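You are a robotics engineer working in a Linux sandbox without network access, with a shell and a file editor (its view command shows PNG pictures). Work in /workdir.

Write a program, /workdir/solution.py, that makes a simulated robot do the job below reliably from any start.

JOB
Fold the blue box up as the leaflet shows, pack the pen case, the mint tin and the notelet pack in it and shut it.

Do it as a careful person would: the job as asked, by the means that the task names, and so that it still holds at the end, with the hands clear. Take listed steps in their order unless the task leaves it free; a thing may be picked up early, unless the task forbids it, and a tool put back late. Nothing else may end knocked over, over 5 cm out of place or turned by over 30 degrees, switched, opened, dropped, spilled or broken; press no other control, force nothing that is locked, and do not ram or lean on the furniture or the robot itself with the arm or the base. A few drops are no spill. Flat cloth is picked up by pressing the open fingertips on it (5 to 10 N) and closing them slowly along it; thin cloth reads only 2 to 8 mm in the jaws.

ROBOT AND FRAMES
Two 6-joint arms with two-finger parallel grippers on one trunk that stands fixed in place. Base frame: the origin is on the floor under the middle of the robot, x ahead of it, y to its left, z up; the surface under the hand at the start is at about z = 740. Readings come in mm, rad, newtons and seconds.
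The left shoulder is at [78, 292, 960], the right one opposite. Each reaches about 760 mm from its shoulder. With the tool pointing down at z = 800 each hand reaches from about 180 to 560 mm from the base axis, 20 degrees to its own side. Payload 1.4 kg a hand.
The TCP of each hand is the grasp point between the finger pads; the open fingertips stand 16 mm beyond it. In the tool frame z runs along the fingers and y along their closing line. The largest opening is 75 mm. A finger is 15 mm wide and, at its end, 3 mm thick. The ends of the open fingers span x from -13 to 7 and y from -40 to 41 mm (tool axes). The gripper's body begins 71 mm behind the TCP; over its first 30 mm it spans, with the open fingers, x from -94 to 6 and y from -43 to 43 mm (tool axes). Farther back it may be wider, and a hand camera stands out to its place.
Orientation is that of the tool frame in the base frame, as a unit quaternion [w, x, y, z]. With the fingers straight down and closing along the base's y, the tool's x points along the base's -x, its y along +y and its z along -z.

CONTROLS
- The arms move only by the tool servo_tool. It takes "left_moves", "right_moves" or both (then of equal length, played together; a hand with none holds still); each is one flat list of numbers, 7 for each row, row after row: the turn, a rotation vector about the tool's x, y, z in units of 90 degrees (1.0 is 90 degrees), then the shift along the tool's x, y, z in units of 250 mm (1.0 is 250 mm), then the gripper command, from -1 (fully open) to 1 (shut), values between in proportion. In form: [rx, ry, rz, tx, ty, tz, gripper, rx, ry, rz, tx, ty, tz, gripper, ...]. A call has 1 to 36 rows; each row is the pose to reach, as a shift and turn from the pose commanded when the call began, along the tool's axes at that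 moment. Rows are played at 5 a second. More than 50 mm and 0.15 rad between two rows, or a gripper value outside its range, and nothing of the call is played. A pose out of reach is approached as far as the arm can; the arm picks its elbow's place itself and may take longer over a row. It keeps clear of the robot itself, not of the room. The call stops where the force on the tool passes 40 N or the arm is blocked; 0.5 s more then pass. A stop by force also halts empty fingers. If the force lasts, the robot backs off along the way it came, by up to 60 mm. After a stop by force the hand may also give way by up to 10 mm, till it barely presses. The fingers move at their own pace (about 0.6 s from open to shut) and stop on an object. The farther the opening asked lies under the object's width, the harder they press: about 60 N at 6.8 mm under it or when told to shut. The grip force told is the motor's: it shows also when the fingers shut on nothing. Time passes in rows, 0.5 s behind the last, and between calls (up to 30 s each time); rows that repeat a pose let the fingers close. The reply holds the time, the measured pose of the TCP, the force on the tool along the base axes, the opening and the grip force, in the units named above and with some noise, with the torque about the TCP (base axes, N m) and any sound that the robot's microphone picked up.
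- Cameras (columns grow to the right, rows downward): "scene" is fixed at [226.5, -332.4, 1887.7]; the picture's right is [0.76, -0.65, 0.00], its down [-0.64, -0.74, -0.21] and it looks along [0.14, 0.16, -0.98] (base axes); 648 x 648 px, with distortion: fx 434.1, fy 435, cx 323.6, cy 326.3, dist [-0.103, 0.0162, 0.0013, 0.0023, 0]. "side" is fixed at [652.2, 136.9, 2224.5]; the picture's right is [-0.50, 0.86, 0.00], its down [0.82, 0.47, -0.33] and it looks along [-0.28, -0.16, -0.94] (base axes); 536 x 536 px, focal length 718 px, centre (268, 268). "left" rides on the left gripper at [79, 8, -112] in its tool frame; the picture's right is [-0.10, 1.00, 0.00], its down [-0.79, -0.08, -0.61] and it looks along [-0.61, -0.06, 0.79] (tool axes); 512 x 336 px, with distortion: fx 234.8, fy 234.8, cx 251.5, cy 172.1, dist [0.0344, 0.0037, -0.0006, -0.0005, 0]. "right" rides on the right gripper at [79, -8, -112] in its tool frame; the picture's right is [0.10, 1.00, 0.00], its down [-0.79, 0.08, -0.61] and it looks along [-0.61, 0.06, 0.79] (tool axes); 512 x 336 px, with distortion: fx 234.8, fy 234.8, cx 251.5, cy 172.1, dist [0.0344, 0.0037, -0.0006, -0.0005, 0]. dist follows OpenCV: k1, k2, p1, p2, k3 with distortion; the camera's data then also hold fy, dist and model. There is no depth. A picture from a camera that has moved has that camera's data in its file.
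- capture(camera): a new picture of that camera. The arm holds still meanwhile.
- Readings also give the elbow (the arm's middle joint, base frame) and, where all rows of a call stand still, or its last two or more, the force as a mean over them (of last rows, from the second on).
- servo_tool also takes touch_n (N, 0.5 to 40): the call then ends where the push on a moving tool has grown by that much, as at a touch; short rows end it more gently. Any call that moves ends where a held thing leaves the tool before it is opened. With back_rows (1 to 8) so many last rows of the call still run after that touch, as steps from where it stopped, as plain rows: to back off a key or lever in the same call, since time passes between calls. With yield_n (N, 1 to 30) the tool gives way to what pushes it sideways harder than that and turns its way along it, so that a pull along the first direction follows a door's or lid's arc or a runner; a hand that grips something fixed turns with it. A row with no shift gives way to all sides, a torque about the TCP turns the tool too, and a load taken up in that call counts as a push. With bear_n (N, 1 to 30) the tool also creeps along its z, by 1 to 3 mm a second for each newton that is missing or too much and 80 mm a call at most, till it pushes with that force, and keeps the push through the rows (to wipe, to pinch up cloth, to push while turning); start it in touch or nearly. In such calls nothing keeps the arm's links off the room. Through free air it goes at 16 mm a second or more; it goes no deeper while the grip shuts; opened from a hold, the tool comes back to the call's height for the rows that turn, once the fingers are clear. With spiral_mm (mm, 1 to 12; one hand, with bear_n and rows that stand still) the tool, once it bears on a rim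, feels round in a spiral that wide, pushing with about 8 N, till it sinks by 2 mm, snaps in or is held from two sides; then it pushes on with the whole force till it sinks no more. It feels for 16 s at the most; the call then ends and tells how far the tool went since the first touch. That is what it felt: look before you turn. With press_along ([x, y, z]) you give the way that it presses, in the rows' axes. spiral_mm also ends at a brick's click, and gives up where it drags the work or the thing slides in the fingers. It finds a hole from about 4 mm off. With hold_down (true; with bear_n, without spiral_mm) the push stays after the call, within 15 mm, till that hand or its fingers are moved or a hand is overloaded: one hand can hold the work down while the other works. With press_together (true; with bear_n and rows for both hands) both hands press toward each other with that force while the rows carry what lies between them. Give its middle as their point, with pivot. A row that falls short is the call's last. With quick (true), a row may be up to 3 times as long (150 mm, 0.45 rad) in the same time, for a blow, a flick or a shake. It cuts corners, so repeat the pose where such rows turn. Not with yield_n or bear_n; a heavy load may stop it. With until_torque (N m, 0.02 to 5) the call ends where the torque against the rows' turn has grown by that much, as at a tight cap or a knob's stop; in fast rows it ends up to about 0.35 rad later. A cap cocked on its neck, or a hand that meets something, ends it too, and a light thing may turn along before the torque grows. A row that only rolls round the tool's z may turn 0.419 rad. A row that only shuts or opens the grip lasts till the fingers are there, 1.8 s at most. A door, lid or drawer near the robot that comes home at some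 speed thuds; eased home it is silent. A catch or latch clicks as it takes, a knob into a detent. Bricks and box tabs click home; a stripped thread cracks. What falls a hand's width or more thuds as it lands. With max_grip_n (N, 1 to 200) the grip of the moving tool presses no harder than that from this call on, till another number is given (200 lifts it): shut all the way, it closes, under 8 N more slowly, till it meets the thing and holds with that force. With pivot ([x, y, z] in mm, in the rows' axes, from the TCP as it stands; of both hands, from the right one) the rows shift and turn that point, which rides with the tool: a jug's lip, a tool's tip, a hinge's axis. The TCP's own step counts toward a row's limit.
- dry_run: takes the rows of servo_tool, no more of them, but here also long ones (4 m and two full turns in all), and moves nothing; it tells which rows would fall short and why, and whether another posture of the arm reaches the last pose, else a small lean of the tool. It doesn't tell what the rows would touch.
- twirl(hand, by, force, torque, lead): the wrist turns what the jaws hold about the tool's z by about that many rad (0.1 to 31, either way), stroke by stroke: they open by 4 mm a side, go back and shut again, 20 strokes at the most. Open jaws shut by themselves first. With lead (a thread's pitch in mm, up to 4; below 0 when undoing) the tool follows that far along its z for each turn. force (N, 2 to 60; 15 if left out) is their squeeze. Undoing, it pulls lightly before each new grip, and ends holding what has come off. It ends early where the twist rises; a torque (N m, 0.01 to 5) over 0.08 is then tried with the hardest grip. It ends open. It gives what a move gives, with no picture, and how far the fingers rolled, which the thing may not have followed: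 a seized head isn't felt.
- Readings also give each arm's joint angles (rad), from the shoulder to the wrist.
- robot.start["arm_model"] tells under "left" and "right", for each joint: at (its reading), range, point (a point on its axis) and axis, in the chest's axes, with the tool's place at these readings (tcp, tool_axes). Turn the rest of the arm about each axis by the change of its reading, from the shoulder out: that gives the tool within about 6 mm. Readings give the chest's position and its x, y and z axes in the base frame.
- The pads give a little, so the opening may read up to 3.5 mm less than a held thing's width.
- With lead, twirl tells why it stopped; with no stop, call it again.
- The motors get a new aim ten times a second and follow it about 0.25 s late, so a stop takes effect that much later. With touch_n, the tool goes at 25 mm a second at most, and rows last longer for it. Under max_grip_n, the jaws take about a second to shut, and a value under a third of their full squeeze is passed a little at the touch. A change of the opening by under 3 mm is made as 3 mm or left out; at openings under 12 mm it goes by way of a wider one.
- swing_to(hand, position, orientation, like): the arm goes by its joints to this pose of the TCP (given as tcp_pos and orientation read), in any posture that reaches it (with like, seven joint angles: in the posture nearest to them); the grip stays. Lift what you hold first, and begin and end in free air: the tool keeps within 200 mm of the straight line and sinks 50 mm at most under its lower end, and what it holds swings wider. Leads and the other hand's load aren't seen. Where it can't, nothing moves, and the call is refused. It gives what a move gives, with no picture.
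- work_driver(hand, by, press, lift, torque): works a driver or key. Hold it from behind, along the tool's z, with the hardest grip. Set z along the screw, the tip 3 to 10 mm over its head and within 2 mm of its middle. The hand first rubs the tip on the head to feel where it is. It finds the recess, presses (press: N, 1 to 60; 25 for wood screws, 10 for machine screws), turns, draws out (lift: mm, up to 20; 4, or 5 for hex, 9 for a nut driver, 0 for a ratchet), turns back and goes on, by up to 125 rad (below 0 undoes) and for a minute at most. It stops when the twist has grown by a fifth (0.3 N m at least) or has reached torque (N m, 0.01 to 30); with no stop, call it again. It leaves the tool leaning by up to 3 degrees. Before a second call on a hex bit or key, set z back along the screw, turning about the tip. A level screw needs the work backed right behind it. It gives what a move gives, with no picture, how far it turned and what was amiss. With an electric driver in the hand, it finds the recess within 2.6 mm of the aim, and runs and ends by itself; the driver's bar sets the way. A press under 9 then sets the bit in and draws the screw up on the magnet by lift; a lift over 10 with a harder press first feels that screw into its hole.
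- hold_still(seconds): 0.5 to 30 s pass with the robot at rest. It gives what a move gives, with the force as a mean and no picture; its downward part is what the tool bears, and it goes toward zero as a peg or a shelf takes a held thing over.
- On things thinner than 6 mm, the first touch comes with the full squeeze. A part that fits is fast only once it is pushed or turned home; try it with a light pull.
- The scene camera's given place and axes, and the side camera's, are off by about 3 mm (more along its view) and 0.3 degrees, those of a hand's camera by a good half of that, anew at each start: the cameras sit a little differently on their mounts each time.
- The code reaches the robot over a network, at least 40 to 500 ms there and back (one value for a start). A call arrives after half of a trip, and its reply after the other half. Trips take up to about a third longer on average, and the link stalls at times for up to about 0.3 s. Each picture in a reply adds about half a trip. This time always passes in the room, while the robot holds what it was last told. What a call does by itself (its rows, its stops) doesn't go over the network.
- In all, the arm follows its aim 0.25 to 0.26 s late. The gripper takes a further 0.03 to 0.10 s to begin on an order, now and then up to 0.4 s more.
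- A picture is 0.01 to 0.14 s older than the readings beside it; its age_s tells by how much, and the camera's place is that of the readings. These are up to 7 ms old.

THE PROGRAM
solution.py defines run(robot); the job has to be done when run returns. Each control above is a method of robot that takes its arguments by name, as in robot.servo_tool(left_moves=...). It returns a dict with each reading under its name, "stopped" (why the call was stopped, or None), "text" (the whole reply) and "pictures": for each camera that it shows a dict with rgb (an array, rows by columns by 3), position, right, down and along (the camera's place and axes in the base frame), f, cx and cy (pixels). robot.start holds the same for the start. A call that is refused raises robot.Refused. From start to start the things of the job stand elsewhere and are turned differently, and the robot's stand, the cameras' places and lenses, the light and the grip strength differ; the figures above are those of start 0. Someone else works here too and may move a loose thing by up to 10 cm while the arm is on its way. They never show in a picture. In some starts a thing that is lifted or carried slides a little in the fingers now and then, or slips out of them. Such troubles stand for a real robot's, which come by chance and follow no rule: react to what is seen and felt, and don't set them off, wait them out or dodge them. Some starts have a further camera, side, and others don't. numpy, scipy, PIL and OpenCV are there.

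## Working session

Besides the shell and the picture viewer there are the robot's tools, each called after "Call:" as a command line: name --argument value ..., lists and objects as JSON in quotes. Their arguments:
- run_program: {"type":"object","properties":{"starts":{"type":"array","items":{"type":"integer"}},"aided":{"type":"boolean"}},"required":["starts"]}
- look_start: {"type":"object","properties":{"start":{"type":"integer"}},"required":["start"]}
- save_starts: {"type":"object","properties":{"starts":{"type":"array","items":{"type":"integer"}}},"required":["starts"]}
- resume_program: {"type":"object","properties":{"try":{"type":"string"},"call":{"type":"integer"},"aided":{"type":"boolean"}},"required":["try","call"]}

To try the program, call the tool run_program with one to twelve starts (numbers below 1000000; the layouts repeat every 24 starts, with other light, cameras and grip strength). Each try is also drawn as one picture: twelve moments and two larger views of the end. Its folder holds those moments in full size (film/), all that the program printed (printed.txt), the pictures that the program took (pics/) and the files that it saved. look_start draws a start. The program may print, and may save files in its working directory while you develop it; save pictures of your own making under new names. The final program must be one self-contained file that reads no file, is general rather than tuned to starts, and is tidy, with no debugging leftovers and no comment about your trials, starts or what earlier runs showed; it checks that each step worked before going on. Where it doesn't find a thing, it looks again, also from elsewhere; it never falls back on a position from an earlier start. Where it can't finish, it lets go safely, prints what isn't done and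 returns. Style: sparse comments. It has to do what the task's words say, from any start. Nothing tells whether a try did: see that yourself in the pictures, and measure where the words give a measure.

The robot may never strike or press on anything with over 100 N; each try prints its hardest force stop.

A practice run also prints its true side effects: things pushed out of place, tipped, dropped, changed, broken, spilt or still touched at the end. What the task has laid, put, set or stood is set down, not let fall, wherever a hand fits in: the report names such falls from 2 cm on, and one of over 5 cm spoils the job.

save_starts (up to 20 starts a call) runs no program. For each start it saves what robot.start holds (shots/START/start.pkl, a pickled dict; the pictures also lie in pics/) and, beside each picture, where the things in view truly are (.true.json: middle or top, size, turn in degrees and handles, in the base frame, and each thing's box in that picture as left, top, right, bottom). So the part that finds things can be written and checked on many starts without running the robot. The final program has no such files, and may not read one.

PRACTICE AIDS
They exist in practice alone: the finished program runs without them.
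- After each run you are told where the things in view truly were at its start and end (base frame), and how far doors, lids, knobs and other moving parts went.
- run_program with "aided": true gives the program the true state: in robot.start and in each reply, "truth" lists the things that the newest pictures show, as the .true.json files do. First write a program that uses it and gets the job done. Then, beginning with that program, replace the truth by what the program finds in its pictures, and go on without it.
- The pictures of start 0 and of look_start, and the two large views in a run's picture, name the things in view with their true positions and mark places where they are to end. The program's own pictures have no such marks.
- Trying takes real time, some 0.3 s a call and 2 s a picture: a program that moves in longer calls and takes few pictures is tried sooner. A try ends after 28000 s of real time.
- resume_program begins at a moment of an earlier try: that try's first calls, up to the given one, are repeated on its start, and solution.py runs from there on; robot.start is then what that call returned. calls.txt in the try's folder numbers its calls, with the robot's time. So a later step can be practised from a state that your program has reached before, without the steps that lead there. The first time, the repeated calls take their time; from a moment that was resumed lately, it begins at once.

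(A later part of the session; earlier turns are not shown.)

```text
start 129: the program ran to its end; ended at 911 s after 522 calls; force stops 0; side effects: none; picture: runs/073_start129/film.png
truly, at the start (base frame, mm): blue box middle [490.0, -140.0, 741.0], turned -8.0 degrees; pen case middle [364.0, -404.0, 750.0], turned -27.0 degrees; blue box inside top [491.0, -139.0, 743.0], turned -8.0 degrees; mint tin middle [471.0, 363.0, 750.0], turned 0.0 degrees; notelet pack middle [483.0, 280.0, 749.0], turned 98.0 degrees; blue box left lid wing middle [412.0, 102.0, 741.0], turned to 0.0 degrees (shut 90.0, open 0.0); blue box left back ear middle [387.0, -10.0, 741.0], turned to 0.0 degrees (shut 90.0, open 0.0); blue box lid middle [521.0, 84.0, 741.0], turned to 0.0 degrees (shut 90.0, open 0.0); blue box left front ear middle [355.0, -241.0, 741.0], turned to -0.0 degrees (shut 90.0, open 0.0); blue box left side middle [371.0, -124.0, 741.0], turned to 0.0 degrees (shut 90.0, open 0.0); blue box back wall middle [506.0, -26.0, 741.0], turned to -0.0 degrees (shut 90.0, open 0.0); blue box lid flap middle [535.0, 189.0, 741.0], turned to 0.0 degrees (shut 90.0, open 0.0); blue box front wall middle [475.0, -255.0, 741.0], turned to -0.0 degrees (shut 90.0, open 0.0); blue box wall top middle [471.0, -282.0, 741.0], turned to -0.0 degrees (shut 90.0, open 0.0); blue box inner wall middle [467.0, -309.0, 741.0], turned to 0.0 degrees (shut 90.0, open 0.0); blue box right lid wing middle [631.0, 72.0, 741.0], turned to 0.0 degrees (shut 90.0, open 0.0)
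truly, at the end (base frame, mm): blue box middle [390.0, -113.0, 741.0], turned -1.0 degrees; pen case middle [385.0, -154.0, 753.0], turned -1.0 degrees; blue box inside top [390.0, -111.0, 743.0], turned -1.0 degrees; mint tin middle [432.0, -86.0, 753.0], turned -91.0 degrees; notelet pack middle [348.0, -87.0, 752.0], turned 89.0 degrees; blue box left front ear middle [321.0, -200.0, 766.0], turned to 89.6 degrees (shut 90.0, open 0.0); blue box wall top middle [388.0, -202.0, 790.0], turned to 87.9 degrees (shut 90.0, open 0.0); blue box front wall middle [388.0, -205.0, 766.0], turned to 89.4 degrees (shut 90.0, open 0.0); blue box inner wall middle [388.0, -198.0, 766.0], turned to 91.3 degrees (shut 90.0, open 0.0); blue box lid flap middle [388.0, -193.0, 763.0], turned to 85.1 degrees (shut 90.0, open 0.0); blue box left side middle [293.0, -111.0, 766.0], turned to 89.6 degrees (shut 90.0, open 0.0); blue box left lid wing middle [297.0, -107.0, 767.0], turned to 88.2 degrees (shut 90.0, open 0.0); blue box right front ear middle [456.0, -203.0, 766.0], turned to 89.6 degrees (shut 90.0, open 0.0); blue box lid middle [390.0, -106.0, 786.0], turned to 94.6 degrees (shut 90.0, open 0.0); blue box left back ear middle [322.0, -23.0, 766.0], turned to 89.4 degrees (shut 90.0, open 0.0); blue box right lid wing middle [482.0, -110.0, 767.0], turned to 89.1 degrees (shut 90.0, open 0.0)
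truly, parts that move: blue box left lid wing turns from 90 (shut) to 0 (open) degrees: 0 at the start, 0 to 148.9 on the way, 88.2 at the end; blue box left back ear turns from 90 (shut) to 0 (open) degrees: 0 at the start, -14.7 to 149.5 on the way, 89.4 at the end; blue box lid turns from 90 (shut) to 0 (open) degrees: 0 at the start, -0.7 to 94.6 on the way, 94.6 at the end; blue box left front ear turns from 90 (shut) to 0 (open) degrees: -0 at the start, -14.5 to 149.7 on the way, 89.6 at the end; blue box left side turns from 90 (shut) to 0 (open) degrees: 0 at the start, 0 to 142.9 on the way, 89.6 at the end; blue box back wall turns from 90 (shut) to 0 (open) degrees: -0 at the start, -1.9 to 90.5 on the way, 87.5 at the end; blue box lid flap turns from 90 (shut) to 0 (open) degrees: 0 at the start, -12.5 to 134 on the way, 85.1 at the end; blue box front wall turns from 90 (shut) to 0 (open) degrees: -0 at the start, -0.1 to 90.6 on the way, 89.4 at the end

start 131: the program ran to its end; ended at 893 s after 545 calls; force stops 1, the hardest at 40 N; side effects: none; picture: runs/073_start131/film.png
truly, at the start (base frame, mm): blue box middle [401.0, -122.0, 741.0], turned 152.0 degrees; pen case middle [530.0, -421.0, 750.0], turned 157.0 degrees; blue box inside top [401.0, -124.0, 743.0], turned 152.0 degrees; mint tin middle [262.0, 185.0, 750.0], turned -32.0 degrees; notelet pack middle [503.0, 173.0, 749.0], turned -79.0 degrees; blue box back wall middle [346.0, -224.0, 741.0], turned to -0.0 degrees (shut 90.0, open 0.0); blue box right front ear middle [351.0, 38.0, 741.0], turned to -0.0 degrees (shut 90.0, open 0.0); blue box right back ear middle [241.0, -167.0, 741.0], turned to 0.0 degrees (shut 90.0, open 0.0); blue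 box lid middle [294.0, -322.0, 741.0], turned to 0.0 degrees (shut 90.0, open 0.0); blue box right side middle [295.0, -65.0, 741.0], turned to 0.0 degrees (shut 90.0, open 0.0); blue box left back ear middle [453.0, -281.0, 741.0], turned to 0.0 degrees (shut 90.0, open 0.0); blue box right lid wing middle [195.0, -272.0, 741.0], turned to 0.0 degrees (shut 90.0, open 0.0); blue box left lid wing middle [390.0, -377.0, 741.0], turned to 0.0 degrees (shut 90.0, open 0.0); blue box left side middle [508.0, -180.0, 741.0], turned to 0.0 degrees (shut 90.0, open 0.0); blue box front wall middle [456.0, -21.0, 741.0], turned to -0.0 degrees (shut 90.0, open 0.0); blue box wall top middle [469.0, 4.0, 741.0], turned to -0.0 degrees (shut 90.0, open 0.0)
truly, at the end (base frame, mm): blue box middle [387.0, 115.0, 741.0], turned -178.0 degrees; pen case middle [389.0, 71.0, 753.0], turned -179.0 degrees; blue box inside top [387.0, 114.0, 743.0], turned -178.0 degrees; mint tin middle [426.0, 140.0, 753.0], turned -88.0 degrees; notelet pack middle [344.0, 138.0, 752.0], turned -88.0 degrees; blue box right front ear middle [317.0, 202.0, 766.0], turned to 89.6 degrees (shut 90.0, open 0.0); blue box wall top middle [385.0, 204.0, 790.0], turned to 85.0 degrees (shut 90.0, open 0.0); blue box front wall middle [384.0, 207.0, 766.0], turned to 89.4 degrees (shut 90.0, open 0.0); blue box inner wall middle [385.0, 200.0, 766.0], turned to 94.1 degrees (shut 90.0, open 0.0); blue box lid flap middle [385.0, 195.0, 763.0], turned to 85.0 degrees (shut 90.0, open 0.0); blue box right side middle [290.0, 113.0, 766.0], turned to 89.6 degrees (shut 90.0, open 0.0); blue box right lid wing middle [295.0, 108.0, 767.0], turned to 88.7 degrees (shut 90.0, open 0.0); blue box left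 front ear middle [452.0, 206.0, 766.0], turned to 89.6 degrees (shut 90.0, open 0.0); blue box lid middle [387.0, 108.0, 786.0], turned to 94.7 degrees (shut 90.0, open 0.0); blue box right back ear middle [320.0, 25.0, 766.0], turned to 89.5 degrees (shut 90.0, open 0.0); blue box left lid wing middle [479.0, 113.0, 767.0], turned to 88.9 degrees (shut 90.0, open 0.0)
truly, parts that move: blue box back wall turns from 90 (shut) to 0 (open) degrees: -0 at the start, -1.9 to 90.5 on the way, 87.5 at the end; blue box right front ear turns from 90 (shut) to 0 (open) degrees: -0 at the start, -16.5 to 149.1 on the way, 89.6 at the end; blue box right back ear turns from 90 (shut) to 0 (open) degrees: 0 at the start, -16.9 to 149.6 on the way, 89.5 at the end; blue box lid turns from 90 (shut) to 0 (open) degrees: 0 at the start, -0.3 to 94.7 on the way, 94.7 at the end; blue box right side turns from 90 (shut) to 0 (open) degrees: 0 at the start, 0 to 143.5 on the way, 89.6 at the end; blue box left back ear turns from 90 (shut) to 0 (open) degrees: 0 at the start, -24.2 to 148.8 on the way, 89.5 at the end; blue box right lid wing turns from 90 (shut) to 0 (open) degrees: 0 at the start, 0 to 149.6 on the way, 88.7 at the end; blue box left lid wing turns from 90 (shut) to 0 (open) degrees: 0 at the start, 0 to 149.9 on the way, 88.9 at the end

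start 133: the program ran to its end; ended at 853 s after 530 calls; force stops 2, the hardest at 40 N; side effects: none; picture: runs/073_start133/film.png
truly, at the start (base frame, mm): blue box middle [423.0, -59.0, 741.0], turned -173.0 degrees; pen case middle [368.0, -504.0, 750.0], turned -171.0 degrees; blue box inside top [423.0, -61.0, 743.0], turned -173.0 degrees; mint tin middle [483.0, 285.0, 750.0], turned 78.0 degrees; notelet pack middle [363.0, 291.0, 749.0], turned 121.0 degrees; blue box right back ear middle [317.0, -187.0, 741.0], turned to 0.0 degrees (shut 90.0, open 0.0); blue box back wall middle [437.0, -174.0, 741.0], turned to -0.0 degrees (shut 90.0, open 0.0); blue box right lid wing middle [340.0, -300.0, 741.0], turned to 0.0 degrees (shut 90.0, open 0.0); blue box right side middle [303.0, -73.0, 741.0], turned to 0.0 degrees (shut 90.0, open 0.0); blue box right front ear middle [290.0, 44.0, 741.0], turned to -0.0 degrees (shut 90.0, open 0.0); blue box lid middle [450.0, -284.0, 741.0], turned to 0.0 degrees (shut 90.0, open 0.0); blue box inner wall middle [403.0, 110.0, 741.0], turned to 0.0 degrees (shut 90.0, open 0.0); blue box wall top middle [406.0, 83.0, 741.0], turned to -0.0 degrees (shut 90.0, open 0.0); blue box front wall middle [410.0, 56.0, 741.0], turned to -0.0 degrees (shut 90.0, open 0.0); blue box left back ear middle [556.0, -159.0, 741.0], turned to 0.0 degrees (shut 90.0, open 0.0); blue box left lid wing middle [560.0, -274.0, 741.0], turned to 0.0 degrees (shut 90.0, open 0.0)
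truly, at the end (base frame, mm): blue box middle [396.0, 111.0, 741.0], turned -180.0 degrees; pen case middle [399.0, 64.0, 753.0], turned 180.0 degrees; blue box inside top [396.0, 110.0, 743.0], turned -180.0 degrees; notelet pack middle [352.0, 138.0, 752.0], turned 91.0 degrees; blue box wall top middle [396.0, 200.0, 790.0], turned to 85.8 degrees (shut 90.0, open 0.0); blue box front wall middle [396.0, 203.0, 766.0], turned to 89.4 degrees (shut 90.0, open 0.0); blue box inner wall middle [396.0, 196.0, 766.0], turned to 93.3 degrees (shut 90.0, open 0.0); blue box lid flap middle [396.0, 192.0, 764.0], turned to 85.2 degrees (shut 90.0, open 0.0); blue box right side middle [299.0, 111.0, 766.0], turned to 89.6 degrees (shut 90.0, open 0.0); blue box right lid wing middle [304.0, 106.0, 768.0], turned to 88.7 degrees (shut 90.0, open 0.0); blue box left front ear middle [463.0, 200.0, 766.0], turned to 89.6 degrees (shut 90.0, open 0.0); blue box lid middle [396.0, 104.0, 786.0], turned to 94.5 degrees (shut 90.0, open 0.0); blue box right back ear middle [327.0, 23.0, 766.0], turned to 89.4 degrees (shut 90.0, open 0.0); blue box left lid wing middle [489.0, 108.0, 768.0], turned to 89.0 degrees (shut 90.0, open 0.0); blue box left side middle [493.0, 112.0, 766.0], turned to 89.6 degrees (shut 90.0, open 0.0); blue box back wall middle [397.0, 19.0, 766.0], turned to 87.5 degrees (shut 90.0, open 0.0)
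truly, parts that move: blue box right back ear turns from 90 (shut) to 0 (open) degrees: 0 at the start, -15.3 to 149 on the way, 89.4 at the end; blue box back wall turns from 90 (shut) to 0 (open) degrees: -0 at the start, -1.9 to 90.5 on the way, 87.5 at the end; blue box right lid wing turns from 90 (shut) to 0 (open) degrees: 0 at the start, 0 to 149.7 on the way, 88.7 at the end; blue box right side turns from 90 (shut) to 0 (open) degrees: 0 at the start, 0 to 143.1 on the way, 89.6 at the end; blue box right front ear turns from 90 (shut) to 0 (open) degrees: -0 at the start, -14.8 to 149.7 on the way, 89.6 at the end; blue box lid turns from 90 (shut) to 0 (open) degrees: 0 at the start, -0.5 to 94.5 on the way, 94.5 at the end; blue box inner wall turns from 90 (shut) to 0 (open) degrees: 0 at the start, 0 to 109.4 on the way, 93.3 at the end; blue box wall top turns from 90 (shut) to 0 (open) degrees: -0 at the start, -0.2 to 97.9 on the way, 85.8 at the end

start 136: the program ran to its end; ended at 1099 s after 524 calls; force stops 0; side effects: none; picture: runs/073_start136/film.png
truly, at the start (base frame, mm): blue box middle [447.0, -133.0, 741.0], turned 32.0 degrees; pen case middle [448.0, -433.0, 750.0], turned 77.0 degrees; blue box inside top [446.0, -131.0, 743.0], turned 32.0 degrees; mint tin middle [518.0, 213.0, 750.0], turned 27.0 degrees; notelet pack middle [564.0, 364.0, 749.0], turned 61.0 degrees; blue box left side middle [344.0, -196.0, 741.0], turned to 0.0 degrees (shut 90.0, open 0.0); blue box left back ear middle [284.0, -98.0, 741.0], turned to 0.0 degrees (shut 90.0, open 0.0); blue box left front ear middle [406.0, -296.0, 741.0], turned to -0.0 degrees (shut 90.0, open 0.0); blue box back wall middle [386.0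, -34.0, 741.0], turned to -0.0 degrees (shut 90.0, open 0.0); blue box front wall middle [508.0, -231.0, 741.0], turned to -0.0 degrees (shut 90.0, open 0.0); blue box wall top middle [522.0, -254.0, 741.0], turned to -0.0 degrees (shut 90.0, open 0.0); blue box inner wall middle [537.0, -277.0, 741.0], turned to 0.0 degrees (shut 90.0, open 0.0); blue box left lid wing middle [231.0, 4.0, 741.0], turned to 0.0 degrees (shut 90.0, open 0.0); blue box right side middle [549.0, -69.0, 741.0], turned to 0.0 degrees (shut 90.0, open 0.0); blue box lid middle [327.0, 59.0, 741.0], turned to -0.0 degrees (shut 90.0, open 0.0); blue box right back ear middle [488.0, 29.0, 741.0], turned to 0.0 degrees (shut 90.0, open 0.0)
truly, at the end (base frame, mm): blue box middle [388.0, -118.0, 741.0], turned -1.0 degrees; pen case middle [387.0, -157.0, 753.0], turned -1.0 degrees; blue box inside top [388.0, -116.0, 743.0], turned -1.0 degrees; mint tin middle [433.0, -96.0, 753.0], turned -92.0 degrees; notelet pack middle [348.0, -89.0, 752.0], turned -91.0 degrees; blue box left front ear middle [319.0, -204.0, 766.0], turned to 89.6 degrees (shut 90.0, open 0.0); blue box wall top middle [386.0, -206.0, 790.0], turned to 86.0 degrees (shut 90.0, open 0.0); blue box front wall middle [386.0, -209.0, 766.0], turned to 89.4 degrees (shut 90.0, open 0.0); blue box inner wall middle [386.0, -202.0, 766.0], turned to 93.1 degrees (shut 90.0, open 0.0); blue box lid flap middle [386.0, -198.0, 763.0], turned to 85.1 degrees (shut 90.0, open 0.0); blue box left side middle [291.0, -115.0, 766.0], turned to 89.6 degrees (shut 90.0, open 0.0); blue box left lid wing middle [295.0, -111.0, 767.0], turned to 88.7 degrees (shut 90.0, open 0.0); blue box right front ear middle [453.0, -207.0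, 766.0], turned to 89.6 degrees (shut 90.0, open 0.0); blue box lid middle [388.0, -110.0, 786.0], turned to 94.6 degrees (shut 90.0, open 0.0); blue box left back ear middle [320.0, -28.0, 766.0], turned to 89.4 degrees (shut 90.0, open 0.0); blue box right lid wing middle [480.0, -115.0, 767.0], turned to 89.2 degrees (shut 90.0, open 0.0)
truly, parts that move: blue box left side turns from 90 (shut) to 0 (open) degrees: 0 at the start, 0 to 143.2 on the way, 89.6 at the end; blue box left back ear turns from 90 (shut) to 0 (open) degrees: 0 at the start, -15.9 to 149.1 on the way, 89.4 at the end; blue box left front ear turns from 90 (shut) to 0 (open) degrees: -0 at the start, -15 to 149.5 on the way, 89.6 at the end; blue box back wall turns from 90 (shut) to 0 (open) degrees: -0 at the start, -1.9 to 90.5 on the way, 87.5 at the end; blue box front wall turns from 90 (shut) to 0 (open) degrees: -0 at the start, -1 to 90.5 on the way, 89.4 at the end; blue box wall top turns from 90 (shut) to 0 (open) degrees: -0 at the start, -0 to 97.9 on the way, 86 at the end; blue box inner wall turns from 90 (shut) to 0 (open) degrees: 0 at the start, 0 to 109 on the way, 93.1 at the end; blue box left lid wing turns from 90 (shut) to 0 (open) degrees: 0 at the start, 0 to 149.5 on the way, 88.7 at the end

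start 137: the program ran to its end; ended at 962 s after 559 calls; force stops 2, the hardest at 40 N; side effects: none; picture: runs/073_start137/film.png
truly, at the start (base frame, mm): blue box middle [431.0, 209.0, 741.0], turned -162.0 degrees; pen case middle [435.0, -248.0, 750.0], turned 139.0 degrees; blue box inside top [432.0, 207.0, 743.0], turned -162.0 degrees; mint tin middle [533.0, 453.0, 750.0], turned -69.0 degrees; notelet pack middle [428.0, 473.0, 749.0], turned 175.0 degrees; blue box right back ear middle [353.0, 62.0, 741.0], turned to 0.0 degrees (shut 90.0, open 0.0); blue box right front ear middle [280.0, 283.0, 741.0], turned to -0.0 degrees (shut 90.0, open 0.0); blue box right lid wing middle [398.0, -44.0, 741.0], turned to 0.0 degrees (shut 90.0, open 0.0); blue box inner wall middle [378.0, 371.0, 741.0], turned to 0.0 degrees (shut 90.0, open 0.0); blue box wall top middle [386.0, 345.0, 741.0], turned to -0.0 degrees (shut 90.0, open 0.0); blue box front wall middle [395.0, 319.0, 741.0], turned to -0.0 degrees (shut 90.0, open 0.0); blue box right side middle [316.0, 171.0, 741.0], turned to 0.0 degrees (shut 90.0, open 0.0); blue box back wall middle [467.0, 99.0, 741.0], turned to -0.0 degrees (shut 90.0, open 0.0); blue box lid middle [502.0, -6.0, 741.0], turned to 0.0 degrees (shut 90.0, open 0.0); blue box left front ear middle [509.0, 358.0, 741.0], turned to -0.0 degrees (shut 90.0, open 0.0); blue box lid flap middle [535.0, -106.0, 741.0], turned to 0.0 degrees (shut 90.0, open 0.0)
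truly, at the end (base frame, mm): blue box middle [394.0, 119.0, 741.0], turned 178.0 degrees; pen case middle [398.0, 73.0, 753.0], turned 178.0 degrees; blue box inside top [394.0, 118.0, 743.0], turned 178.0 degrees; mint tin middle [439.0, 149.0, 753.0], turned 87.0 degrees; notelet pack middle [353.0, 146.0, 752.0], turned 87.0 degrees; blue box right front ear middle [330.0, 210.0, 766.0], turned to 89.6 degrees (shut 90.0, open 0.0); blue box wall top middle [398.0, 208.0, 790.0], turned to 86.7 degrees (shut 90.0, open 0.0); blue box lid flap middle [398.0, 199.0, 773.0], turned to 87.7 degrees (shut 90.0, open 0.0); blue box front wall middle [398.0, 211.0, 766.0], turned to 89.4 degrees (shut 90.0, open 0.0); blue box inner wall middle [398.0, 204.0, 766.0], turned to 92.4 degrees (shut 90.0, open 0.0); blue box right lid wing middle [302.0, 119.0, 772.0], turned to 88.3 degrees (shut 90.0, open 0.0); blue box right side middle [297.0, 123.0, 766.0], turned to 89.2 degrees (shut 90.0, open 0.0); blue box lid middle [394.0, 112.0, 791.0], turned to 91.8 degrees (shut 90.0, open 0.0); blue box left front ear middle [466.0, 205.0, 766.0], turned to 89.6 degrees (shut 90.0, open 0.0); blue box right back ear middle [321.0, 34.0, 766.0], turned to 89.4 degrees (shut 90.0, open 0.0); blue box left lid wing middle [486.0, 112.0, 772.0], turned to 89.3 degrees (shut 90.0, open 0.0)
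truly, parts that move: blue box right back ear turns from 90 (shut) to 0 (open) degrees: 0 at the start, -14.3 to 149.4 on the way, 89.4 at the end; blue box right front ear turns from 90 (shut) to 0 (open) degrees: -0 at the start, -14 to 150.1 on the way, 89.6 at the end; blue box right lid wing turns from 90 (shut) to 0 (open) degrees: 0 at the start, 0 to 149.1 on the way, 88.3 at the end; blue box inner wall turns from 90 (shut) to 0 (open) degrees: 0 at the start, -0.8 to 109 on the way, 92.4 at the end; blue box wall top turns from 90 (shut) to 0 (open) degrees: -0 at the start, -0 to 97.7 on the way, 86.7 at the end; blue box front wall turns from 90 (shut) to 0 (open) degrees: -0 at the start, -0.9 to 90.5 on the way, 89.4 at the end; blue box right side turns from 90 (shut) to 0 (open) degrees: 0 at the start, 0 to 142.7 on the way, 89.2 at the end; blue box back wall turns from 90 (shut) to 0 (open) degrees: -0 at the start, -2 to 90.5 on the way, 87.3 at the end

start 140: the program ran to its end; ended at 154 s after 79 calls; force stops 0; side effects: none; picture: runs/073_start140/film.png
truly, at the start (base frame, mm): blue box middle [264.0, 14.0, 741.0], turned 179.0 degrees; pen case middle [342.0, -526.0, 750.0], turned -137.0 degrees; blue box inside top [263.0, 12.0, 743.0], turned 179.0 degrees; mint tin middle [400.0, 295.0, 750.0], turned 35.0 degrees; notelet pack middle [258.0, 317.0, 749.0], turned -81.0 degrees; blue box back wall middle [261.0, -102.0, 741.0], turned to -0.0 degrees (shut 90.0, open 0.0); blue box left back ear middle [381.0, -104.0, 741.0], turned to 0.0 degrees (shut 90.0, open 0.0); blue box left front ear middle [387.0, 129.0, 741.0], turned to -0.0 degrees (shut 90.0, open 0.0); blue box inner wall middle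 [268.0, 184.0, 741.0], turned to 0.0 degrees (shut 90.0, open 0.0); blue box wall top middle [267.0, 157.0, 741.0], turned to -0.0 degrees (shut 90.0, open 0.0); blue box front wall middle [266.0, 130.0, 741.0], turned to -0.0 degrees (shut 90.0, open 0.0); blue box left side middle [384.0, 11.0, 741.0], turned to 0.0 degrees (shut 90.0, open 0.0); blue box lid middle [258.0, -212.0, 741.0], turned to 0.0 degrees (shut 90.0, open 0.0); blue box left lid wing middle [369.0, -218.0, 741.0], turned to 0.0 degrees (shut 90.0, open 0.0); blue box right back ear middle [140.0, -98.0, 741.0], turned to 0.0 degrees (shut 90.0, open 0.0); blue box right front ear middle [146.0, 134.0, 741.0], turned to -0.0 degrees (shut 90.0, open 0.0)
truly, at the end (base frame, mm): blue box middle [264.0, 14.0, 741.0], turned 179.0 degrees; pen case middle [342.0, -526.0, 750.0], turned -137.0 degrees; blue box inside top [263.0, 12.0, 743.0], turned 179.0 degrees; mint tin middle [400.0, 295.0, 750.0], turned 35.0 degrees; notelet pack middle [258.0, 317.0, 749.0], turned -81.0 degrees; blue box lid flap middle [256.0, -318.0, 741.0], turned to 0.0 degrees (shut 90.0, open 0.0); blue box lid middle [258.0, -212.0, 741.0], turned to 0.0 degrees (shut 90.0, open 0.0); blue box inner wall middle [268.0, 184.0, 741.0], turned to 0.0 degrees (shut 90.0, open 0.0); blue box right lid wing middle [147.0, -213.0, 741.0], turned to 0.0 degrees (shut 90.0, open 0.0); blue box left lid wing middle [369.0, -218.0, 741.0], turned to 0.0 degrees (shut 90.0, open 0.0); blue box wall top middle [267.0, 157.0, 741.0], turned to -0.0 degrees (shut 90.0, open 0.0); blue box front wall middle [266.0, 130.0, 741.0], turned to -0.0 degrees (shut 90.0, open 0.0); blue box right front ear middle [146.0, 134.0,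 741.0], turned to -0.0 degrees (shut 90.0, open 0.0); blue box back wall middle [261.0, -102.0, 741.0], turned to -0.0 degrees (shut 90.0, open 0.0); blue box left front ear middle [387.0, 129.0, 741.0], turned to -0.0 degrees (shut 90.0, open 0.0); blue box right back ear middle [140.0, -98.0, 741.0], turned to 0.0 degrees (shut 90.0, open 0.0)
truly, parts that move: blue box back wall turns from 90 (shut) to 0 (open) degrees: -0 at the start, -0 to -0 on the way, -0 at the end; blue box left back ear turns from 90 (shut) to 0 (open) degrees: 0 at the start, 0 to 0 on the way, 0 at the end; blue box left front ear turns from 90 (shut) to 0 (open) degrees: -0 at the start, -0 to -0 on the way, -0 at the end; blue box inner wall turns from 90 (shut) to 0 (open) degrees: 0 at the start, 0 to 0 on the way, 0 at the end; blue box wall top turns from 90 (shut) to 0 (open) degrees: -0 at the start, -0 to -0 on the way, -0 at the end; blue box front wall turns from 90 (shut) to 0 (open) degrees: -0 at the start, -0 to -0 on the way, -0 at the end; blue box left side turns from 90 (shut) to 0 (open) degrees: 0 at the start, 0 to 0 on the way, 0 at the end; blue box lid turns from 90 (shut) to 0 (open) degrees: 0 at the start, 0 to 0 on the way, 0 at the end
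Could not set the mint tin aside: no hand reaches it. Not done: set the mint tin aside, set the notelet pack aside, fold a side up, fold the other side up, fold an ear in, fold an ear in, fold an ear in, fold an ear in, lift the front wall, fold the front wall up, fold the inner wall down, lock the front wall, fold the back wall up, fold a wing in, fold a wing in, fold the flap in, pack the pen case, pack the mint tin, pack the notelet pack, check the contents, shut the lid, take the hands away

start 141: the program ran to its end; ended at 869 s after 510 calls; force stops 1, the hardest at 40 N; side effects: none; picture: runs/073_start141/film.png
truly, at the start (base frame, mm): blue box middle [380.0, 84.0, 741.0], turned 165.0 degrees; pen case middle [489.0, -388.0, 750.0], turned 53.0 degrees; blue box inside top [380.0, 82.0, 743.0], turned 165.0 degrees; mint tin middle [587.0, 263.0, 750.0], turned 92.0 degrees; notelet pack middle [354.0, 365.0, 749.0], turned 161.0 degrees; blue box right back ear middle [233.0, 5.0, 741.0], turned to 0.0 degrees (shut 90.0, open 0.0); blue box back wall middle [349.0, -28.0, 741.0], turned to -0.0 degrees (shut 90.0, open 0.0); blue box right lid wing middle [212.0, -108.0, 741.0], turned to 0.0 degrees (shut 90.0, open 0.0); blue box lid middle [320.0, -134.0, 741.0], turned to 0.0 degrees (shut 90.0, open 0.0); blue box right side middle [264.0, 116.0, 741.0], turned to 0.0 degrees (shut 90.0, open 0.0); blue box right front ear middle [296.0, 229.0, 741.0], turned to -0.0 degrees (shut 90.0, open 0.0); blue box left back ear middle [466.0, -59.0, 741.0], turned to 0.0 degrees (shut 90.0, open 0.0); blue box front wall middle [411.0, 195.0, 741.0], turned to -0.0 degrees (shut 90.0, open 0.0); blue box lid flap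 middle [292.0, -237.0, 741.0], turned to 0.0 degrees (shut 90.0, open 0.0); blue box left lid wing middle [426.0, -167.0, 741.0], turned to 0.0 degrees (shut 90.0, open 0.0); blue box wall top middle [419.0, 222.0, 741.0], turned to -0.0 degrees (shut 90.0, open 0.0)
truly, at the end (base frame, mm): blue box middle [399.0, 122.0, 741.0], turned 180.0 degrees; pen case middle [401.0, 77.0, 753.0], turned -1.0 degrees; blue box inside top [399.0, 120.0, 743.0], turned 180.0 degrees; mint tin middle [443.0, 153.0, 753.0], turned -91.0 degrees; notelet pack middle [358.0, 148.0, 752.0], turned 89.0 degrees; blue box right front ear middle [332.0, 211.0, 766.0], turned to 89.6 degrees (shut 90.0, open 0.0); blue box wall top middle [399.0, 211.0, 790.0], turned to 86.0 degrees (shut 90.0, open 0.0); blue box front wall middle [399.0, 214.0, 766.0], turned to 89.4 degrees (shut 90.0, open 0.0); blue box inner wall middle [399.0, 207.0, 766.0], turned to 93.2 degrees (shut 90.0, open 0.0); blue box lid flap middle [399.0, 202.0, 763.0], turned to 85.1 degrees (shut 90.0, open 0.0); blue box right side middle [302.0, 122.0, 766.0], turned to 89.6 degrees (shut 90.0, open 0.0); blue box right lid wing middle [306.0, 118.0, 767.0], turned to 88.5 degrees (shut 90.0, open 0.0); blue box left front ear middle [467.0, 210.0, 766.0], turned to 89.6 degrees (shut 90.0, open 0.0); blue box lid middle [399.0, 115.0, 786.0], turned to 94.7 degrees (shut 90.0, open 0.0); blue box right back ear middle [329.0, 34.0, 766.0], turned to 89.4 degrees (shut 90.0, open 0.0); blue box left lid wing middle [491.0, 117.0, 767.0], turned to 89.1 degrees (shut 90.0, open 0.0)
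truly, parts that move: blue box right back ear turns from 90 (shut) to 0 (open) degrees: 0 at the start, -14.8 to 150 on the way, 89.4 at the end; blue box back wall turns from 90 (shut) to 0 (open) degrees: -0 at the start, -2 to 90.5 on the way, 87.5 at the end; blue box right lid wing turns from 90 (shut) to 0 (open) degrees: 0 at the start, 0 to 149.4 on the way, 88.5 at the end; blue box lid turns from 90 (shut) to 0 (open) degrees: 0 at the start, -0.6 to 94.7 on the way, 94.7 at the end; blue box right side turns from 90 (shut) to 0 (open) degrees: 0 at the start, 0 to 143 on the way, 89.6 at the end; blue box right front ear turns from 90 (shut) to 0 (open) degrees: -0 at the start, -14.5 to 150.3 on the way, 89.6 at the end; blue box left back ear turns from 90 (shut) to 0 (open) degrees: 0 at the start, -24.3 to 149.5 on the way, 89.4 at the end; blue box front wall turns from 90 (shut) to 0 (open) degrees: -0 at the start, -0.8 to 90.5 on the way, 89.4 at the end

start 142: the program ran to its end; ended at 1033 s after 527 calls; force stops 3, the hardest at 40 N; side effects: none; picture: runs/073_start142/film.png
truly, at the start (base frame, mm): blue box middle [409.0, 120.0, 741.0], turned 174.0 degrees; pen case middle [337.0, -337.0, 750.0], turned 70.0 degrees; blue box inside top [409.0, 119.0, 743.0], turned 174.0 degrees; mint tin middle [261.0, 372.0, 750.0], turned -102.0 degrees; notelet pack middle [405.0, 409.0, 749.0], turned -178.0 degrees; blue box right back ear middle [278.0, 17.0, 741.0], turned to 0.0 degrees (shut 90.0, open 0.0); blue box right front ear middle [301.0, 249.0, 741.0], turned to -0.0 degrees (shut 90.0, open 0.0); blue box right lid wing middle [277.0, -98.0, 741.0], turned to 0.0 degrees (shut 90.0, open 0.0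); blue box right side middle [289.0, 132.0, 741.0], turned to 0.0 degrees (shut 90.0, open 0.0); blue box back wall middle [398.0, 5.0, 741.0], turned to -0.0 degrees (shut 90.0, open 0.0); blue box inner wall middle [426.0, 289.0, 741.0], turned to 0.0 degrees (shut 90.0, open 0.0); blue box wall top middle [423.0, 263.0, 741.0], turned to -0.0 degrees (shut 90.0, open 0.0); blue box lid middle [388.0, -105.0, 741.0], turned to 0.0 degrees (shut 90.0, open 0.0); blue box front wall middle [420.0, 235.0, 741.0], turned to -0.0 degrees (shut 90.0, open 0.0); blue box left back ear middle [518.0, -6.0, 741.0], turned to 0.0 degrees (shut 90.0, open 0.0); blue box lid flap middle [377.0, -211.0, 741.0], turned to 0.0 degrees (shut 90.0, open 0.0)
truly, at the end (base frame, mm): blue box middle [391.0, 121.0, 741.0], turned -179.0 degrees; pen case middle [396.0, 77.0, 753.0], turned -180.0 degrees; blue box inside top [391.0, 120.0, 743.0], turned -179.0 degrees; mint tin middle [433.0, 146.0, 753.0], turned -90.0 degrees; notelet pack middle [349.0, 143.0, 752.0], turned 91.0 degrees; blue box right front ear middle [322.0, 209.0, 766.0], turned to 89.6 degrees (shut 90.0, open 0.0); blue box wall top middle [390.0, 210.0, 790.0], turned to 85.6 degrees (shut 90.0, open 0.0); blue box front wall middle [390.0, 213.0, 766.0], turned to 89.4 degrees (shut 90.0, open 0.0); blue box inner wall middle [390.0, 206.0, 766.0], turned to 93.6 degrees (shut 90.0, open 0.0); blue box lid flap middle [390.0, 202.0, 763.0], turned to 85.4 degrees (shut 90.0, open 0.0); blue box right side middle [294.0, 120.0, 766.0], turned to 89.6 degrees (shut 90.0, open 0.0); blue box right lid wing middle [298.0, 116.0, 767.0], turned to 88.4 degrees (shut 90.0, open 0.0); blue box lid middle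 [391.0, 115.0, 786.0], turned to 94.4 degrees (shut 90.0, open 0.0); blue box right back ear middle [322.0, 32.0, 766.0], turned to 89.4 degrees (shut 90.0, open 0.0); blue box left lid wing middle [483.0, 118.0, 767.0], turned to 87.8 degrees (shut 90.0, open 0.0); blue box left side middle [487.0, 122.0, 766.0], turned to 89.6 degrees (shut 90.0, open 0.0)
truly, parts that move: blue box right back ear turns from 90 (shut) to 0 (open) degrees: 0 at the start, -16.3 to 150 on the way, 89.4 at the end; blue box right front ear turns from 90 (shut) to 0 (open) degrees: -0 at the start, -15.9 to 149.4 on the way, 89.6 at the end; blue box right lid wing turns from 90 (shut) to 0 (open) degrees: 0 at the start, 0 to 149 on the way, 88.4 at the end; blue box right side turns from 90 (shut) to 0 (open) degrees: 0 at the start, 0 to 143.3 on the way, 89.6 at the end; blue box back wall turns from 90 (shut) to 0 (open) degrees: -0 at the start, -1.9 to 90.5 on the way, 87.8 at the end; blue box inner wall turns from 90 (shut) to 0 (open) degrees: 0 at the start, 0 to 109.1 on the way, 93.6 at the end; blue box wall top turns from 90 (shut) to 0 (open) degrees: -0 at the start, -1 to 97.8 on the way, 85.6 at the end; blue box lid turns from 90 (shut) to 0 (open) degrees: 0 at the start, -0.4 to 94.4 on the way, 94.4 at the end

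start 143: the program ran to its end; ended at 904 s after 540 calls; force stops 2, the hardest at 40 N; side effects: none; picture: runs/073_start143/film.png
truly, at the start (base frame, mm): blue box middle [441.0, -51.0, 741.0], turned 168.0 degrees; pen case middle [441.0, -552.0, 750.0], turned -26.0 degrees; blue box inside top [441.0, -53.0, 743.0], turned 168.0 degrees; mint tin middle [522.0, 250.0, 750.0], turned 53.0 degrees; notelet pack middle [296.0, 157.0, 749.0], turned -139.0 degrees; blue box right front ear middle [347.0, 88.0, 741.0], turned to -0.0 degrees (shut 90.0, open 0.0); blue box back wall middle [418.0, -165.0, 741.0], turned to -0.0 degrees (shut 90.0, open 0.0); blue box right back ear middle [300.0, -139.0, 741.0], turned to 0.0 degrees (shut 90.0, open 0.0); blue box right lid wing middle [286.0, -253.0, 741.0], turned to 0.0 degrees (shut 90.0, open 0.0); blue box lid middle [395.0, -273.0, 741.0], turned to 0.0 degrees (shut 90.0, open 0.0); blue box right side middle [323.0, -27.0, 741.0], turned to 0.0 degrees (shut 90.0, open 0.0); blue box wall top middle [470.0, 89.0, 741.0], turned to -0.0 degrees (shut 90.0, open 0.0); blue box front wall middle [465.0, 62.0, 741.0], turned to -0.0 degrees (shut 90.0, open 0.0); blue box inner wall middle [476.0, 115.0, 741.0], turned to 0.0 degrees (shut 90.0, open 0.0); blue box left back ear middle [536.0, -188.0, 741.0], turned to 0.0 degrees (shut 90.0, open 0.0); blue box left lid wing middle [503.0, -298.0, 741.0], turned to 0.0 degrees (shut 90.0, open 0.0)
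truly, at the end (base frame, mm): blue box middle [394.0, 120.0, 741.0], turned -178.0 degrees; pen case middle [397.0, 76.0, 753.0], turned 2.0 degrees; blue box inside top [394.0, 118.0, 743.0], turned -178.0 degrees; mint tin middle [433.0, 151.0, 753.0], turned 93.0 degrees; notelet pack middle [350.0, 144.0, 752.0], turned -88.0 degrees; blue box right front ear middle [323.0, 206.0, 766.0], turned to 89.6 degrees (shut 90.0, open 0.0); blue box wall top middle [391.0, 208.0, 790.0], turned to 86.3 degrees (shut 90.0, open 0.0); blue box front wall middle [391.0, 212.0, 766.0], turned to 89.4 degrees (shut 90.0, open 0.0); blue box lid flap middle [391.0, 200.0, 770.0], turned to 87.0 degrees (shut 90.0, open 0.0); blue box inner wall middle [391.0, 205.0, 766.0], turned to 92.8 degrees (shut 90.0, open 0.0); blue box right side middle [297.0, 116.0, 766.0], turned to 89.4 degrees (shut 90.0, open 0.0); blue box right lid wing middle [302.0, 113.0, 771.0], turned to 88.9 degrees (shut 90.0, open 0.0); blue box left front ear middle [458.0, 211.0, 766.0], turned to 89.6 degrees (shut 90.0, open 0.0); blue box lid middle [394.0, 113.0, 790.0], turned to 92.6 degrees (shut 90.0, open 0.0); blue box right back ear middle [327.0, 29.0, 766.0], turned to 89.4 degrees (shut 90.0, open 0.0); blue box left lid wing middle [486.0, 119.0, 771.0], turned to 89.0 degrees (shut 90.0, open 0.0)
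truly, parts that move: blue box right front ear turns from 90 (shut) to 0 (open) degrees: -0 at the start, -16.1 to 149.4 on the way, 89.6 at the end; blue box back wall turns from 90 (shut) to 0 (open) degrees: -0 at the start, -1.9 to 90.5 on the way, 87.3 at the end; blue box right back ear turns from 90 (shut) to 0 (open) degrees: 0 at the start, -16.5 to 150.4 on the way, 89.4 at the end; blue box right lid wing turns from 90 (shut) to 0 (open) degrees: 0 at the start, 0 to 149.9 on the way, 88.9 at the end; blue box lid turns from 90 (shut) to 0 (open) degrees: 0 at the start, -0.2 to 92.8 on the way, 92.6 at the end; blue box right side turns from 90 (shut) to 0 (open) degrees: 0 at the start, 0 to 143.4 on the way, 89.4 at the end; blue box wall top turns from 90 (shut) to 0 (open) degrees: -0 at the start, -0 to 98 on the way, 86.3 at the end; blue box front wall turns from 90 (shut) to 0 (open) degrees: -0 at the start, -0.4 to 90.6 on the way, 89.4 at the end
```

```bash
cd /workdir; sed -n '/^# -* pictures/,$p' p2.py; ls runs/073_start140/pics | grep png | tr '\n' ' '
```

```text
# ---------------------------------------------------------------- pictures

# Size, hues, and the least saturation without and with glare.
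ITEMS = {'pen case': ((140, 40), (14, 35), (130, 70)),
         'mint tin': ((75, 45), (45, 90), (55, 30)),
         'notelet pack': ((80, 50), (-9, 9), (100, 55))}
ITEM_HEIGHT = 20
CELL = 2.5
PLACE = np.array([20, 20, 5])
FINE = 10, 7, 5, 4, 3, 2.5, 2, 2
COARSE = 20, 15, *FINE
MAP = np.stack(np.meshgrid(np.arange(0, 1100, CELL), np.arange(-750, 750, CELL), [TABLE]), -1)[:, :, 0]


def sample(image, pixels):
    return map_coordinates(image, [pixels[..., 1], pixels[..., 0]], order=1, mode='nearest')


def to_cells(points):
    return (points - MAP[0, 0])[..., :2] / CELL


def from_cells(cells):
    return MAP[0, 0] + np.append(cells, 0) * CELL


class View:
    """One picture, with the points where the blue card's outline shows against the table."""

    def __init__(self, camera, picture, joints=None):
        self.camera, self.joints = camera, joints
        self.rgb = cv2.GaussianBlur(np.float32(picture['rgb']), (0, 0), 0.8)
        self.focal = np.array([picture['f'], picture.get('fy', picture['f'])])
        self.centre = np.array([picture['cx'], picture['cy']])
        self.dist = np.array(picture.get('dist', np.zeros(5)), float)
        u, _, vt = np.linalg.svd(np.array([picture[axis] for axis in ('right', 'down', 'along')]).T)
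        self.given = Frame(np.array(picture['position'], float), u @ vt)
        red, green, blue = cv2.split(self.rgb)
        self.blue = (blue - red) / (blue + red + 10)
        self.card = (self.blue > 0.14) & (blue > green)
        self.rays, self.outward = self.outline(red)

    def outline(self, red):
        cut_edge = np.ones((13, 13) if self.camera in SIGN else (5, 5))
        rings = cv2.findContours(cv2.morphologyEx(np.uint8(self.card), cv2.MORPH_CLOSE, cut_edge),
                                 cv2.RETR_EXTERNAL, cv2.CHAIN_APPROX_NONE)[0]
        p = np.concatenate([np.zeros((1, 2))] + [ring[::3, 0] for ring in rings if len(ring) > 30])
        n = unit(np.stack([sample(cv2.Sobel(red, -1, *order), p) for order in ((1, 0), (0, 1))], -1))
        outside, inside = sample(red, p + 4 * n), sample(red, p - 2 * n)
        clear = (outside > 1.9 * inside) & (outside > 50) & (p > 4).all(1) & (p + 5 < red.shape[::-1]).all(1)
        steps = np.arange(-3, 5.1, 0.5)
        rise = np.diff(sample(red, p[:, None] + n[:, None] * steps[:, None])).clip(1e-3) ** 3
        p = p + n * (rise @ (steps[1:] - 0.25) / rise.sum(1))[:, None]
        flat = cv2.undistortPoints(((p - self.centre) / self.focal)[:, None], np.eye(3), self.dist)[:, 0]
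        return np.c_[flat, np.ones(len(p))][clear], n[clear]

    def frame(self, state):
        """Where the camera truly is, after the errors of its mount and of the arm that carries it."""
        error = state.get(('mount', self.camera), np.zeros(6))
        origin, R = self.given.point(error[:3]), self.given.R @ rotation(rad(error[3:]))
        if ('arm', self.camera) in state:
            p0, R0 = forward(self.camera, self.joints)[:2]
            p1, R1 = true_pose(self.camera, self.joints, state['arm', self.camera])
            origin, R = p1 + R1 @ R0.T @ (origin - p0), R1 @ R0.T @ R
        return Frame(origin, R)

    def pixels(self, state, points):
        x, y, z = np.moveaxis(self.frame(state).local(points), -1, 0)
        x, y = x / z.clip(1), y / z.clip(1)
        k1, k2, p1, p2, k3 = self.dist
        r = x * x + y * y
        gain = 1 + r * (k1 + r * (k2 + r * k3)) + 2 * p1 * y + 2 * p2 * x
        pixels = np.stack([x * gain + p2 * r, y * gain + p1 * r], -1) * self.focal + self.centre
        return np.where(r[..., None] < 1.3 * norm(self.centre / self.focal) ** 2, pixels, -9)

    def from_above(self, state, image, height=0):
        return cv2.remap(np.float32(image), np.float32(self.pixels(state, MAP + height * Z)), None, cv2.INTER_LINEAR)

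    def match(self, points):
        """For each outline point the nearest edge of the model's silhouette, and how far outside it lies."""
        places = along_edges(points)
        shown = places[:, 2] > 20
        pixels = places[:, :2] / places[:, 2:].clip(20) * self.focal + self.centre + 60
        size = np.array(self.blue.shape) + 120
        mask = drawn(2 * pixels, 2 * size, shown)
        normal = unit(np.cross(points[EDGE_FROM], points[EDGE_TO])[:, :2])
        side = sample(mask, 2 * pixels - 2 * normal).astype(int) - sample(mask, 2 * pixels + 2 * normal)
        rim = np.flatnonzero(shown & (side != 0) & (pixels > 0).all(1) & (pixels < size[::-1]).all(1))
        if not len(rim):
            return np.zeros(len(self.rays), int), np.full(len(self.rays), 1e3)
        seen = self.rays[:, :2] * self.focal + self.centre + 60
        tree = cKDTree(np.c_[pixels, 12 * normal * side[:, None]][rim])
        nearest = rim[tree.query(np.c_[seen, 12 * self.outward])[1]]
        return nearest, norm(pixels[nearest] - seen, axis=1) * np.where(sample(mask, 2 * seen), -1, 1)

    def misfit(self, points, edges):
        lines = np.cross(points[EDGE_FROM[edges]], points[EDGE_TO[edges]])
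        return (lines * self.rays).sum(1) / norm(lines[:, :2], axis=1).clip(1e-6) * self.focal[0]


def box_frame(state):
    return standing(*state['place'], state['mirror'])


def fit(state, views, spread, scales=FINE):
    """Adjust the entries named in `spread` till the model's outline lies on the pictures' outlines.

    Returns the new state, and for each picture the distances of its outline points from the model.
    """
    cuts = np.cumsum([np.size(s) for s in spread.values()])

    def changed(x):
        parts = zip(spread.items(), np.split(x, cuts[:-1]))
        return {**state, **{key: state.get(key, 0) + part.reshape(np.shape(s)) * s for (key, s), part in parts}}

    def seen(x):
        now = changed(x)
        points = corners(box_frame(now), now)
        return [view.frame(now).local(points) for view in views]

    def misfits(x):
        return np.concatenate([view.misfit(points, match[0]) for view, points, match in zip(views, seen(x), matches)])

    x = np.zeros(cuts[-1])
    for scale in scales:
        matches = [view.match(points) for view, points in zip(views, seen(x))]
        weight = np.concatenate([0.2 / scale / (1 + (off / (1.5 * scale)) ** 2) ** 2 for _, off in matches])
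        r = misfits(x)
        J = np.array([misfits(x + step) - r for step in np.eye(len(x)) * 1e-3]) * 1e3
        x -= np.linalg.solve(J * weight @ J.T + np.eye(len(x)), J * weight @ r + x)
    return changed(x), [view.match(points)[1] for view, points in zip(views, seen(x))]


def search_box(state, views):
    """The box's place, looked for all over the table in pictures of one camera."""
    card, bright = np.any([(view.card, view.rgb[..., 0] > 80) for view in views], 0)
    score = views[0].from_above(state, np.where(card, 1, -0.5 * bright))[::2, ::2]
    eye = views[0].frame(state).origin - box_frame(state).origin
    shape, half, best = along_edges(corners(HOME, state)), 78, (-1, None)
    for yaw in range(0, 360, 4):
        points = shape @ standing(0, 0, yaw, state['mirror']).R.T
        points = eye + (points - eye) * eye[2] / (eye[2] - points[:, 2:])
        mask = drawn(points[:, :2] / (2 * CELL) + half, (2 * half + 1,) * 2)
        template = np.float32(2.0 * mask - cv2.dilate(mask, np.ones((7, 7))))
        shares = cv2.filter2D(score, -1, template / mask.sum(), borderType=cv2.BORDER_CONSTANT)
        _, share, _, cell = cv2.minMaxLoc(shares)
        if share > best[0]:
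            x, y, _ = from_cells(2 * np.array(cell))
            best = share, np.array([x, y * state['mirror'], yaw])
    return best[1]


def likeness(views, state):
    points = corners(box_frame(state), state)
    return sum(np.exp(-view.match(view.frame(state).local(points))[1] ** 2 / 12).sum() for view in views)


def placed(state, views):
    return fit(state, [view for view in views if view.camera == 'scene'], {'place': PLACE}, COARSE)[0]


def refolded(state, views):
    """The state with those angles of the panels, tried one by one, that are clearly more like the pictures."""
    for _ in range(2):
        for name in filter(state.__contains__, PANELS):
            best = max(({**state, name: angle} for angle in range(0, 91, 6)), key=partial(likeness, views))
            if likeness(views, best) > likeness(views, state) + 12:
                state = best
        state = placed(state, views)
    return state


def find_item(state, view, name, level=0):
    """The frame of the item (x along it) that lies `level` over the table, and by how much its size is off."""
    size, (low, high), saturations = ITEMS[name]
    hue, saturation, value = cv2.split(cv2.cvtColor(np.uint8(view.rgb), cv2.COLOR_RGB2HSV))
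    tinted = saturation * (((hue.astype(int) - low) % 180 <= high - low) & (value > 30))
    tinted = cv2.morphologyEx(tinted, cv2.MORPH_OPEN, np.ones((3, 3)))
    layers = [np.float32(view.pixels(state, MAP + (level + height) * Z)) for height in (8, ITEM_HEIGHT)]
    best = None, np.inf
    for doubt, least in enumerate(saturations):
        mask = np.float32(tinted > least)
        footprint = np.all([cv2.remap(mask, layer, None, cv2.INTER_LINEAR) > 0.5 for layer in layers], 0)
        for ring in cv2.findContours(cv2.morphologyEx(np.uint8(footprint), cv2.MORPH_CLOSE, np.ones((7, 7))),
                                     cv2.RETR_EXTERNAL, cv2.CHAIN_APPROX_NONE)[0]:
            centre, sides, angle = cv2.minAreaRect(ring)
            error = abs(np.sort(sides)[::-1] * CELL + 1 - size).max() * (1 + doubt)
            if cv2.contourArea(ring) * CELL ** 2 > 400 and error < best[1]:
                best = Frame(from_cells(centre), turn(Z, angle + 90 * (sides[0] < sides[1]))), error
    return best


def find_leaflet(state, views):
    """The middle of the leaflet's foot (x pointing behind it) and its half width, by its blue drawings."""
    blank = along_edges(corners(box_frame(state), state))
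    ink = np.any([(view.blue > np.median(view.blue[view.rgb[..., 0] > 80]) + 0.11)
                  & (view.rgb[..., 2] > 0.9 * view.rgb[..., 1]) for view in views], 0)
    ink = np.uint8(views[0].from_above(state, ink) > 0.5)
    ink &= 1 - cv2.dilate(drawn(to_cells(blank), ink.shape), np.ones((9, 9)))
    ink = cv2.morphologyEx(ink, cv2.MORPH_OPEN, np.ones((5, 5)))
    points = MAP[(ink > 0) & (MAP[..., 0] > blank[:, 0].mean() + 100)]
    if len(points) < 300:
        return Frame(X * (blank[:, 0].max() + 50), np.eye(3)), 600
    R = max((turn(Z, a) for a in range(-35, 36)),
            key=lambda R: (np.bincount(np.int32(points @ R[:, 0] / 8 + 99)) ** 2).sum())
    low, high = np.percentile(points @ R, [0.3, 99.7], axis=0)
    return Frame(R @ [low[0] - 15, (low[1] + high[1]) / 2, TABLE], R), (high[1] - low[1]) / 2 + 25


def find_table_edge(state, view):
    """The x of the table's near edge, or of whatever hides it."""
    grey = np.log(view.from_above(state, view.rgb[..., 0]) + 10)[abs(MAP[:, 0, 1]) < 450]
    x, step = MAP[0, 2:-2, 0], grey[:, 4:] - grey[:, :-4]
    middle = corners(box_frame(state), state)[:, 0].mean()
    sharp = ((step > 0.1) & (grey[:, :-4] > 2.4)).mean(0) > 0.33
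    return x[sharp & (x < middle - 50)].max(initial=100) - CELL
000_left.png 000_right.png 000_scene.png 000_side.png 002_scene.png 004_scene.png 008_left.png 010_left.png 013_left.png 015_left.png 018_left.png 020_left.png 023_left.png 029_right.png 032_right.png 034_right.png 037_right.png 040_right.png 042_right.png 045_right.png 048_scene.png 049_scene.png 050_scene.png 051_scene.png 061_scene.png 063_scene.png 064_scene.png 074_scene.png 076_scene.png 077_scene.png 086_scene.png 088_scene.png 089_scene.png 
```

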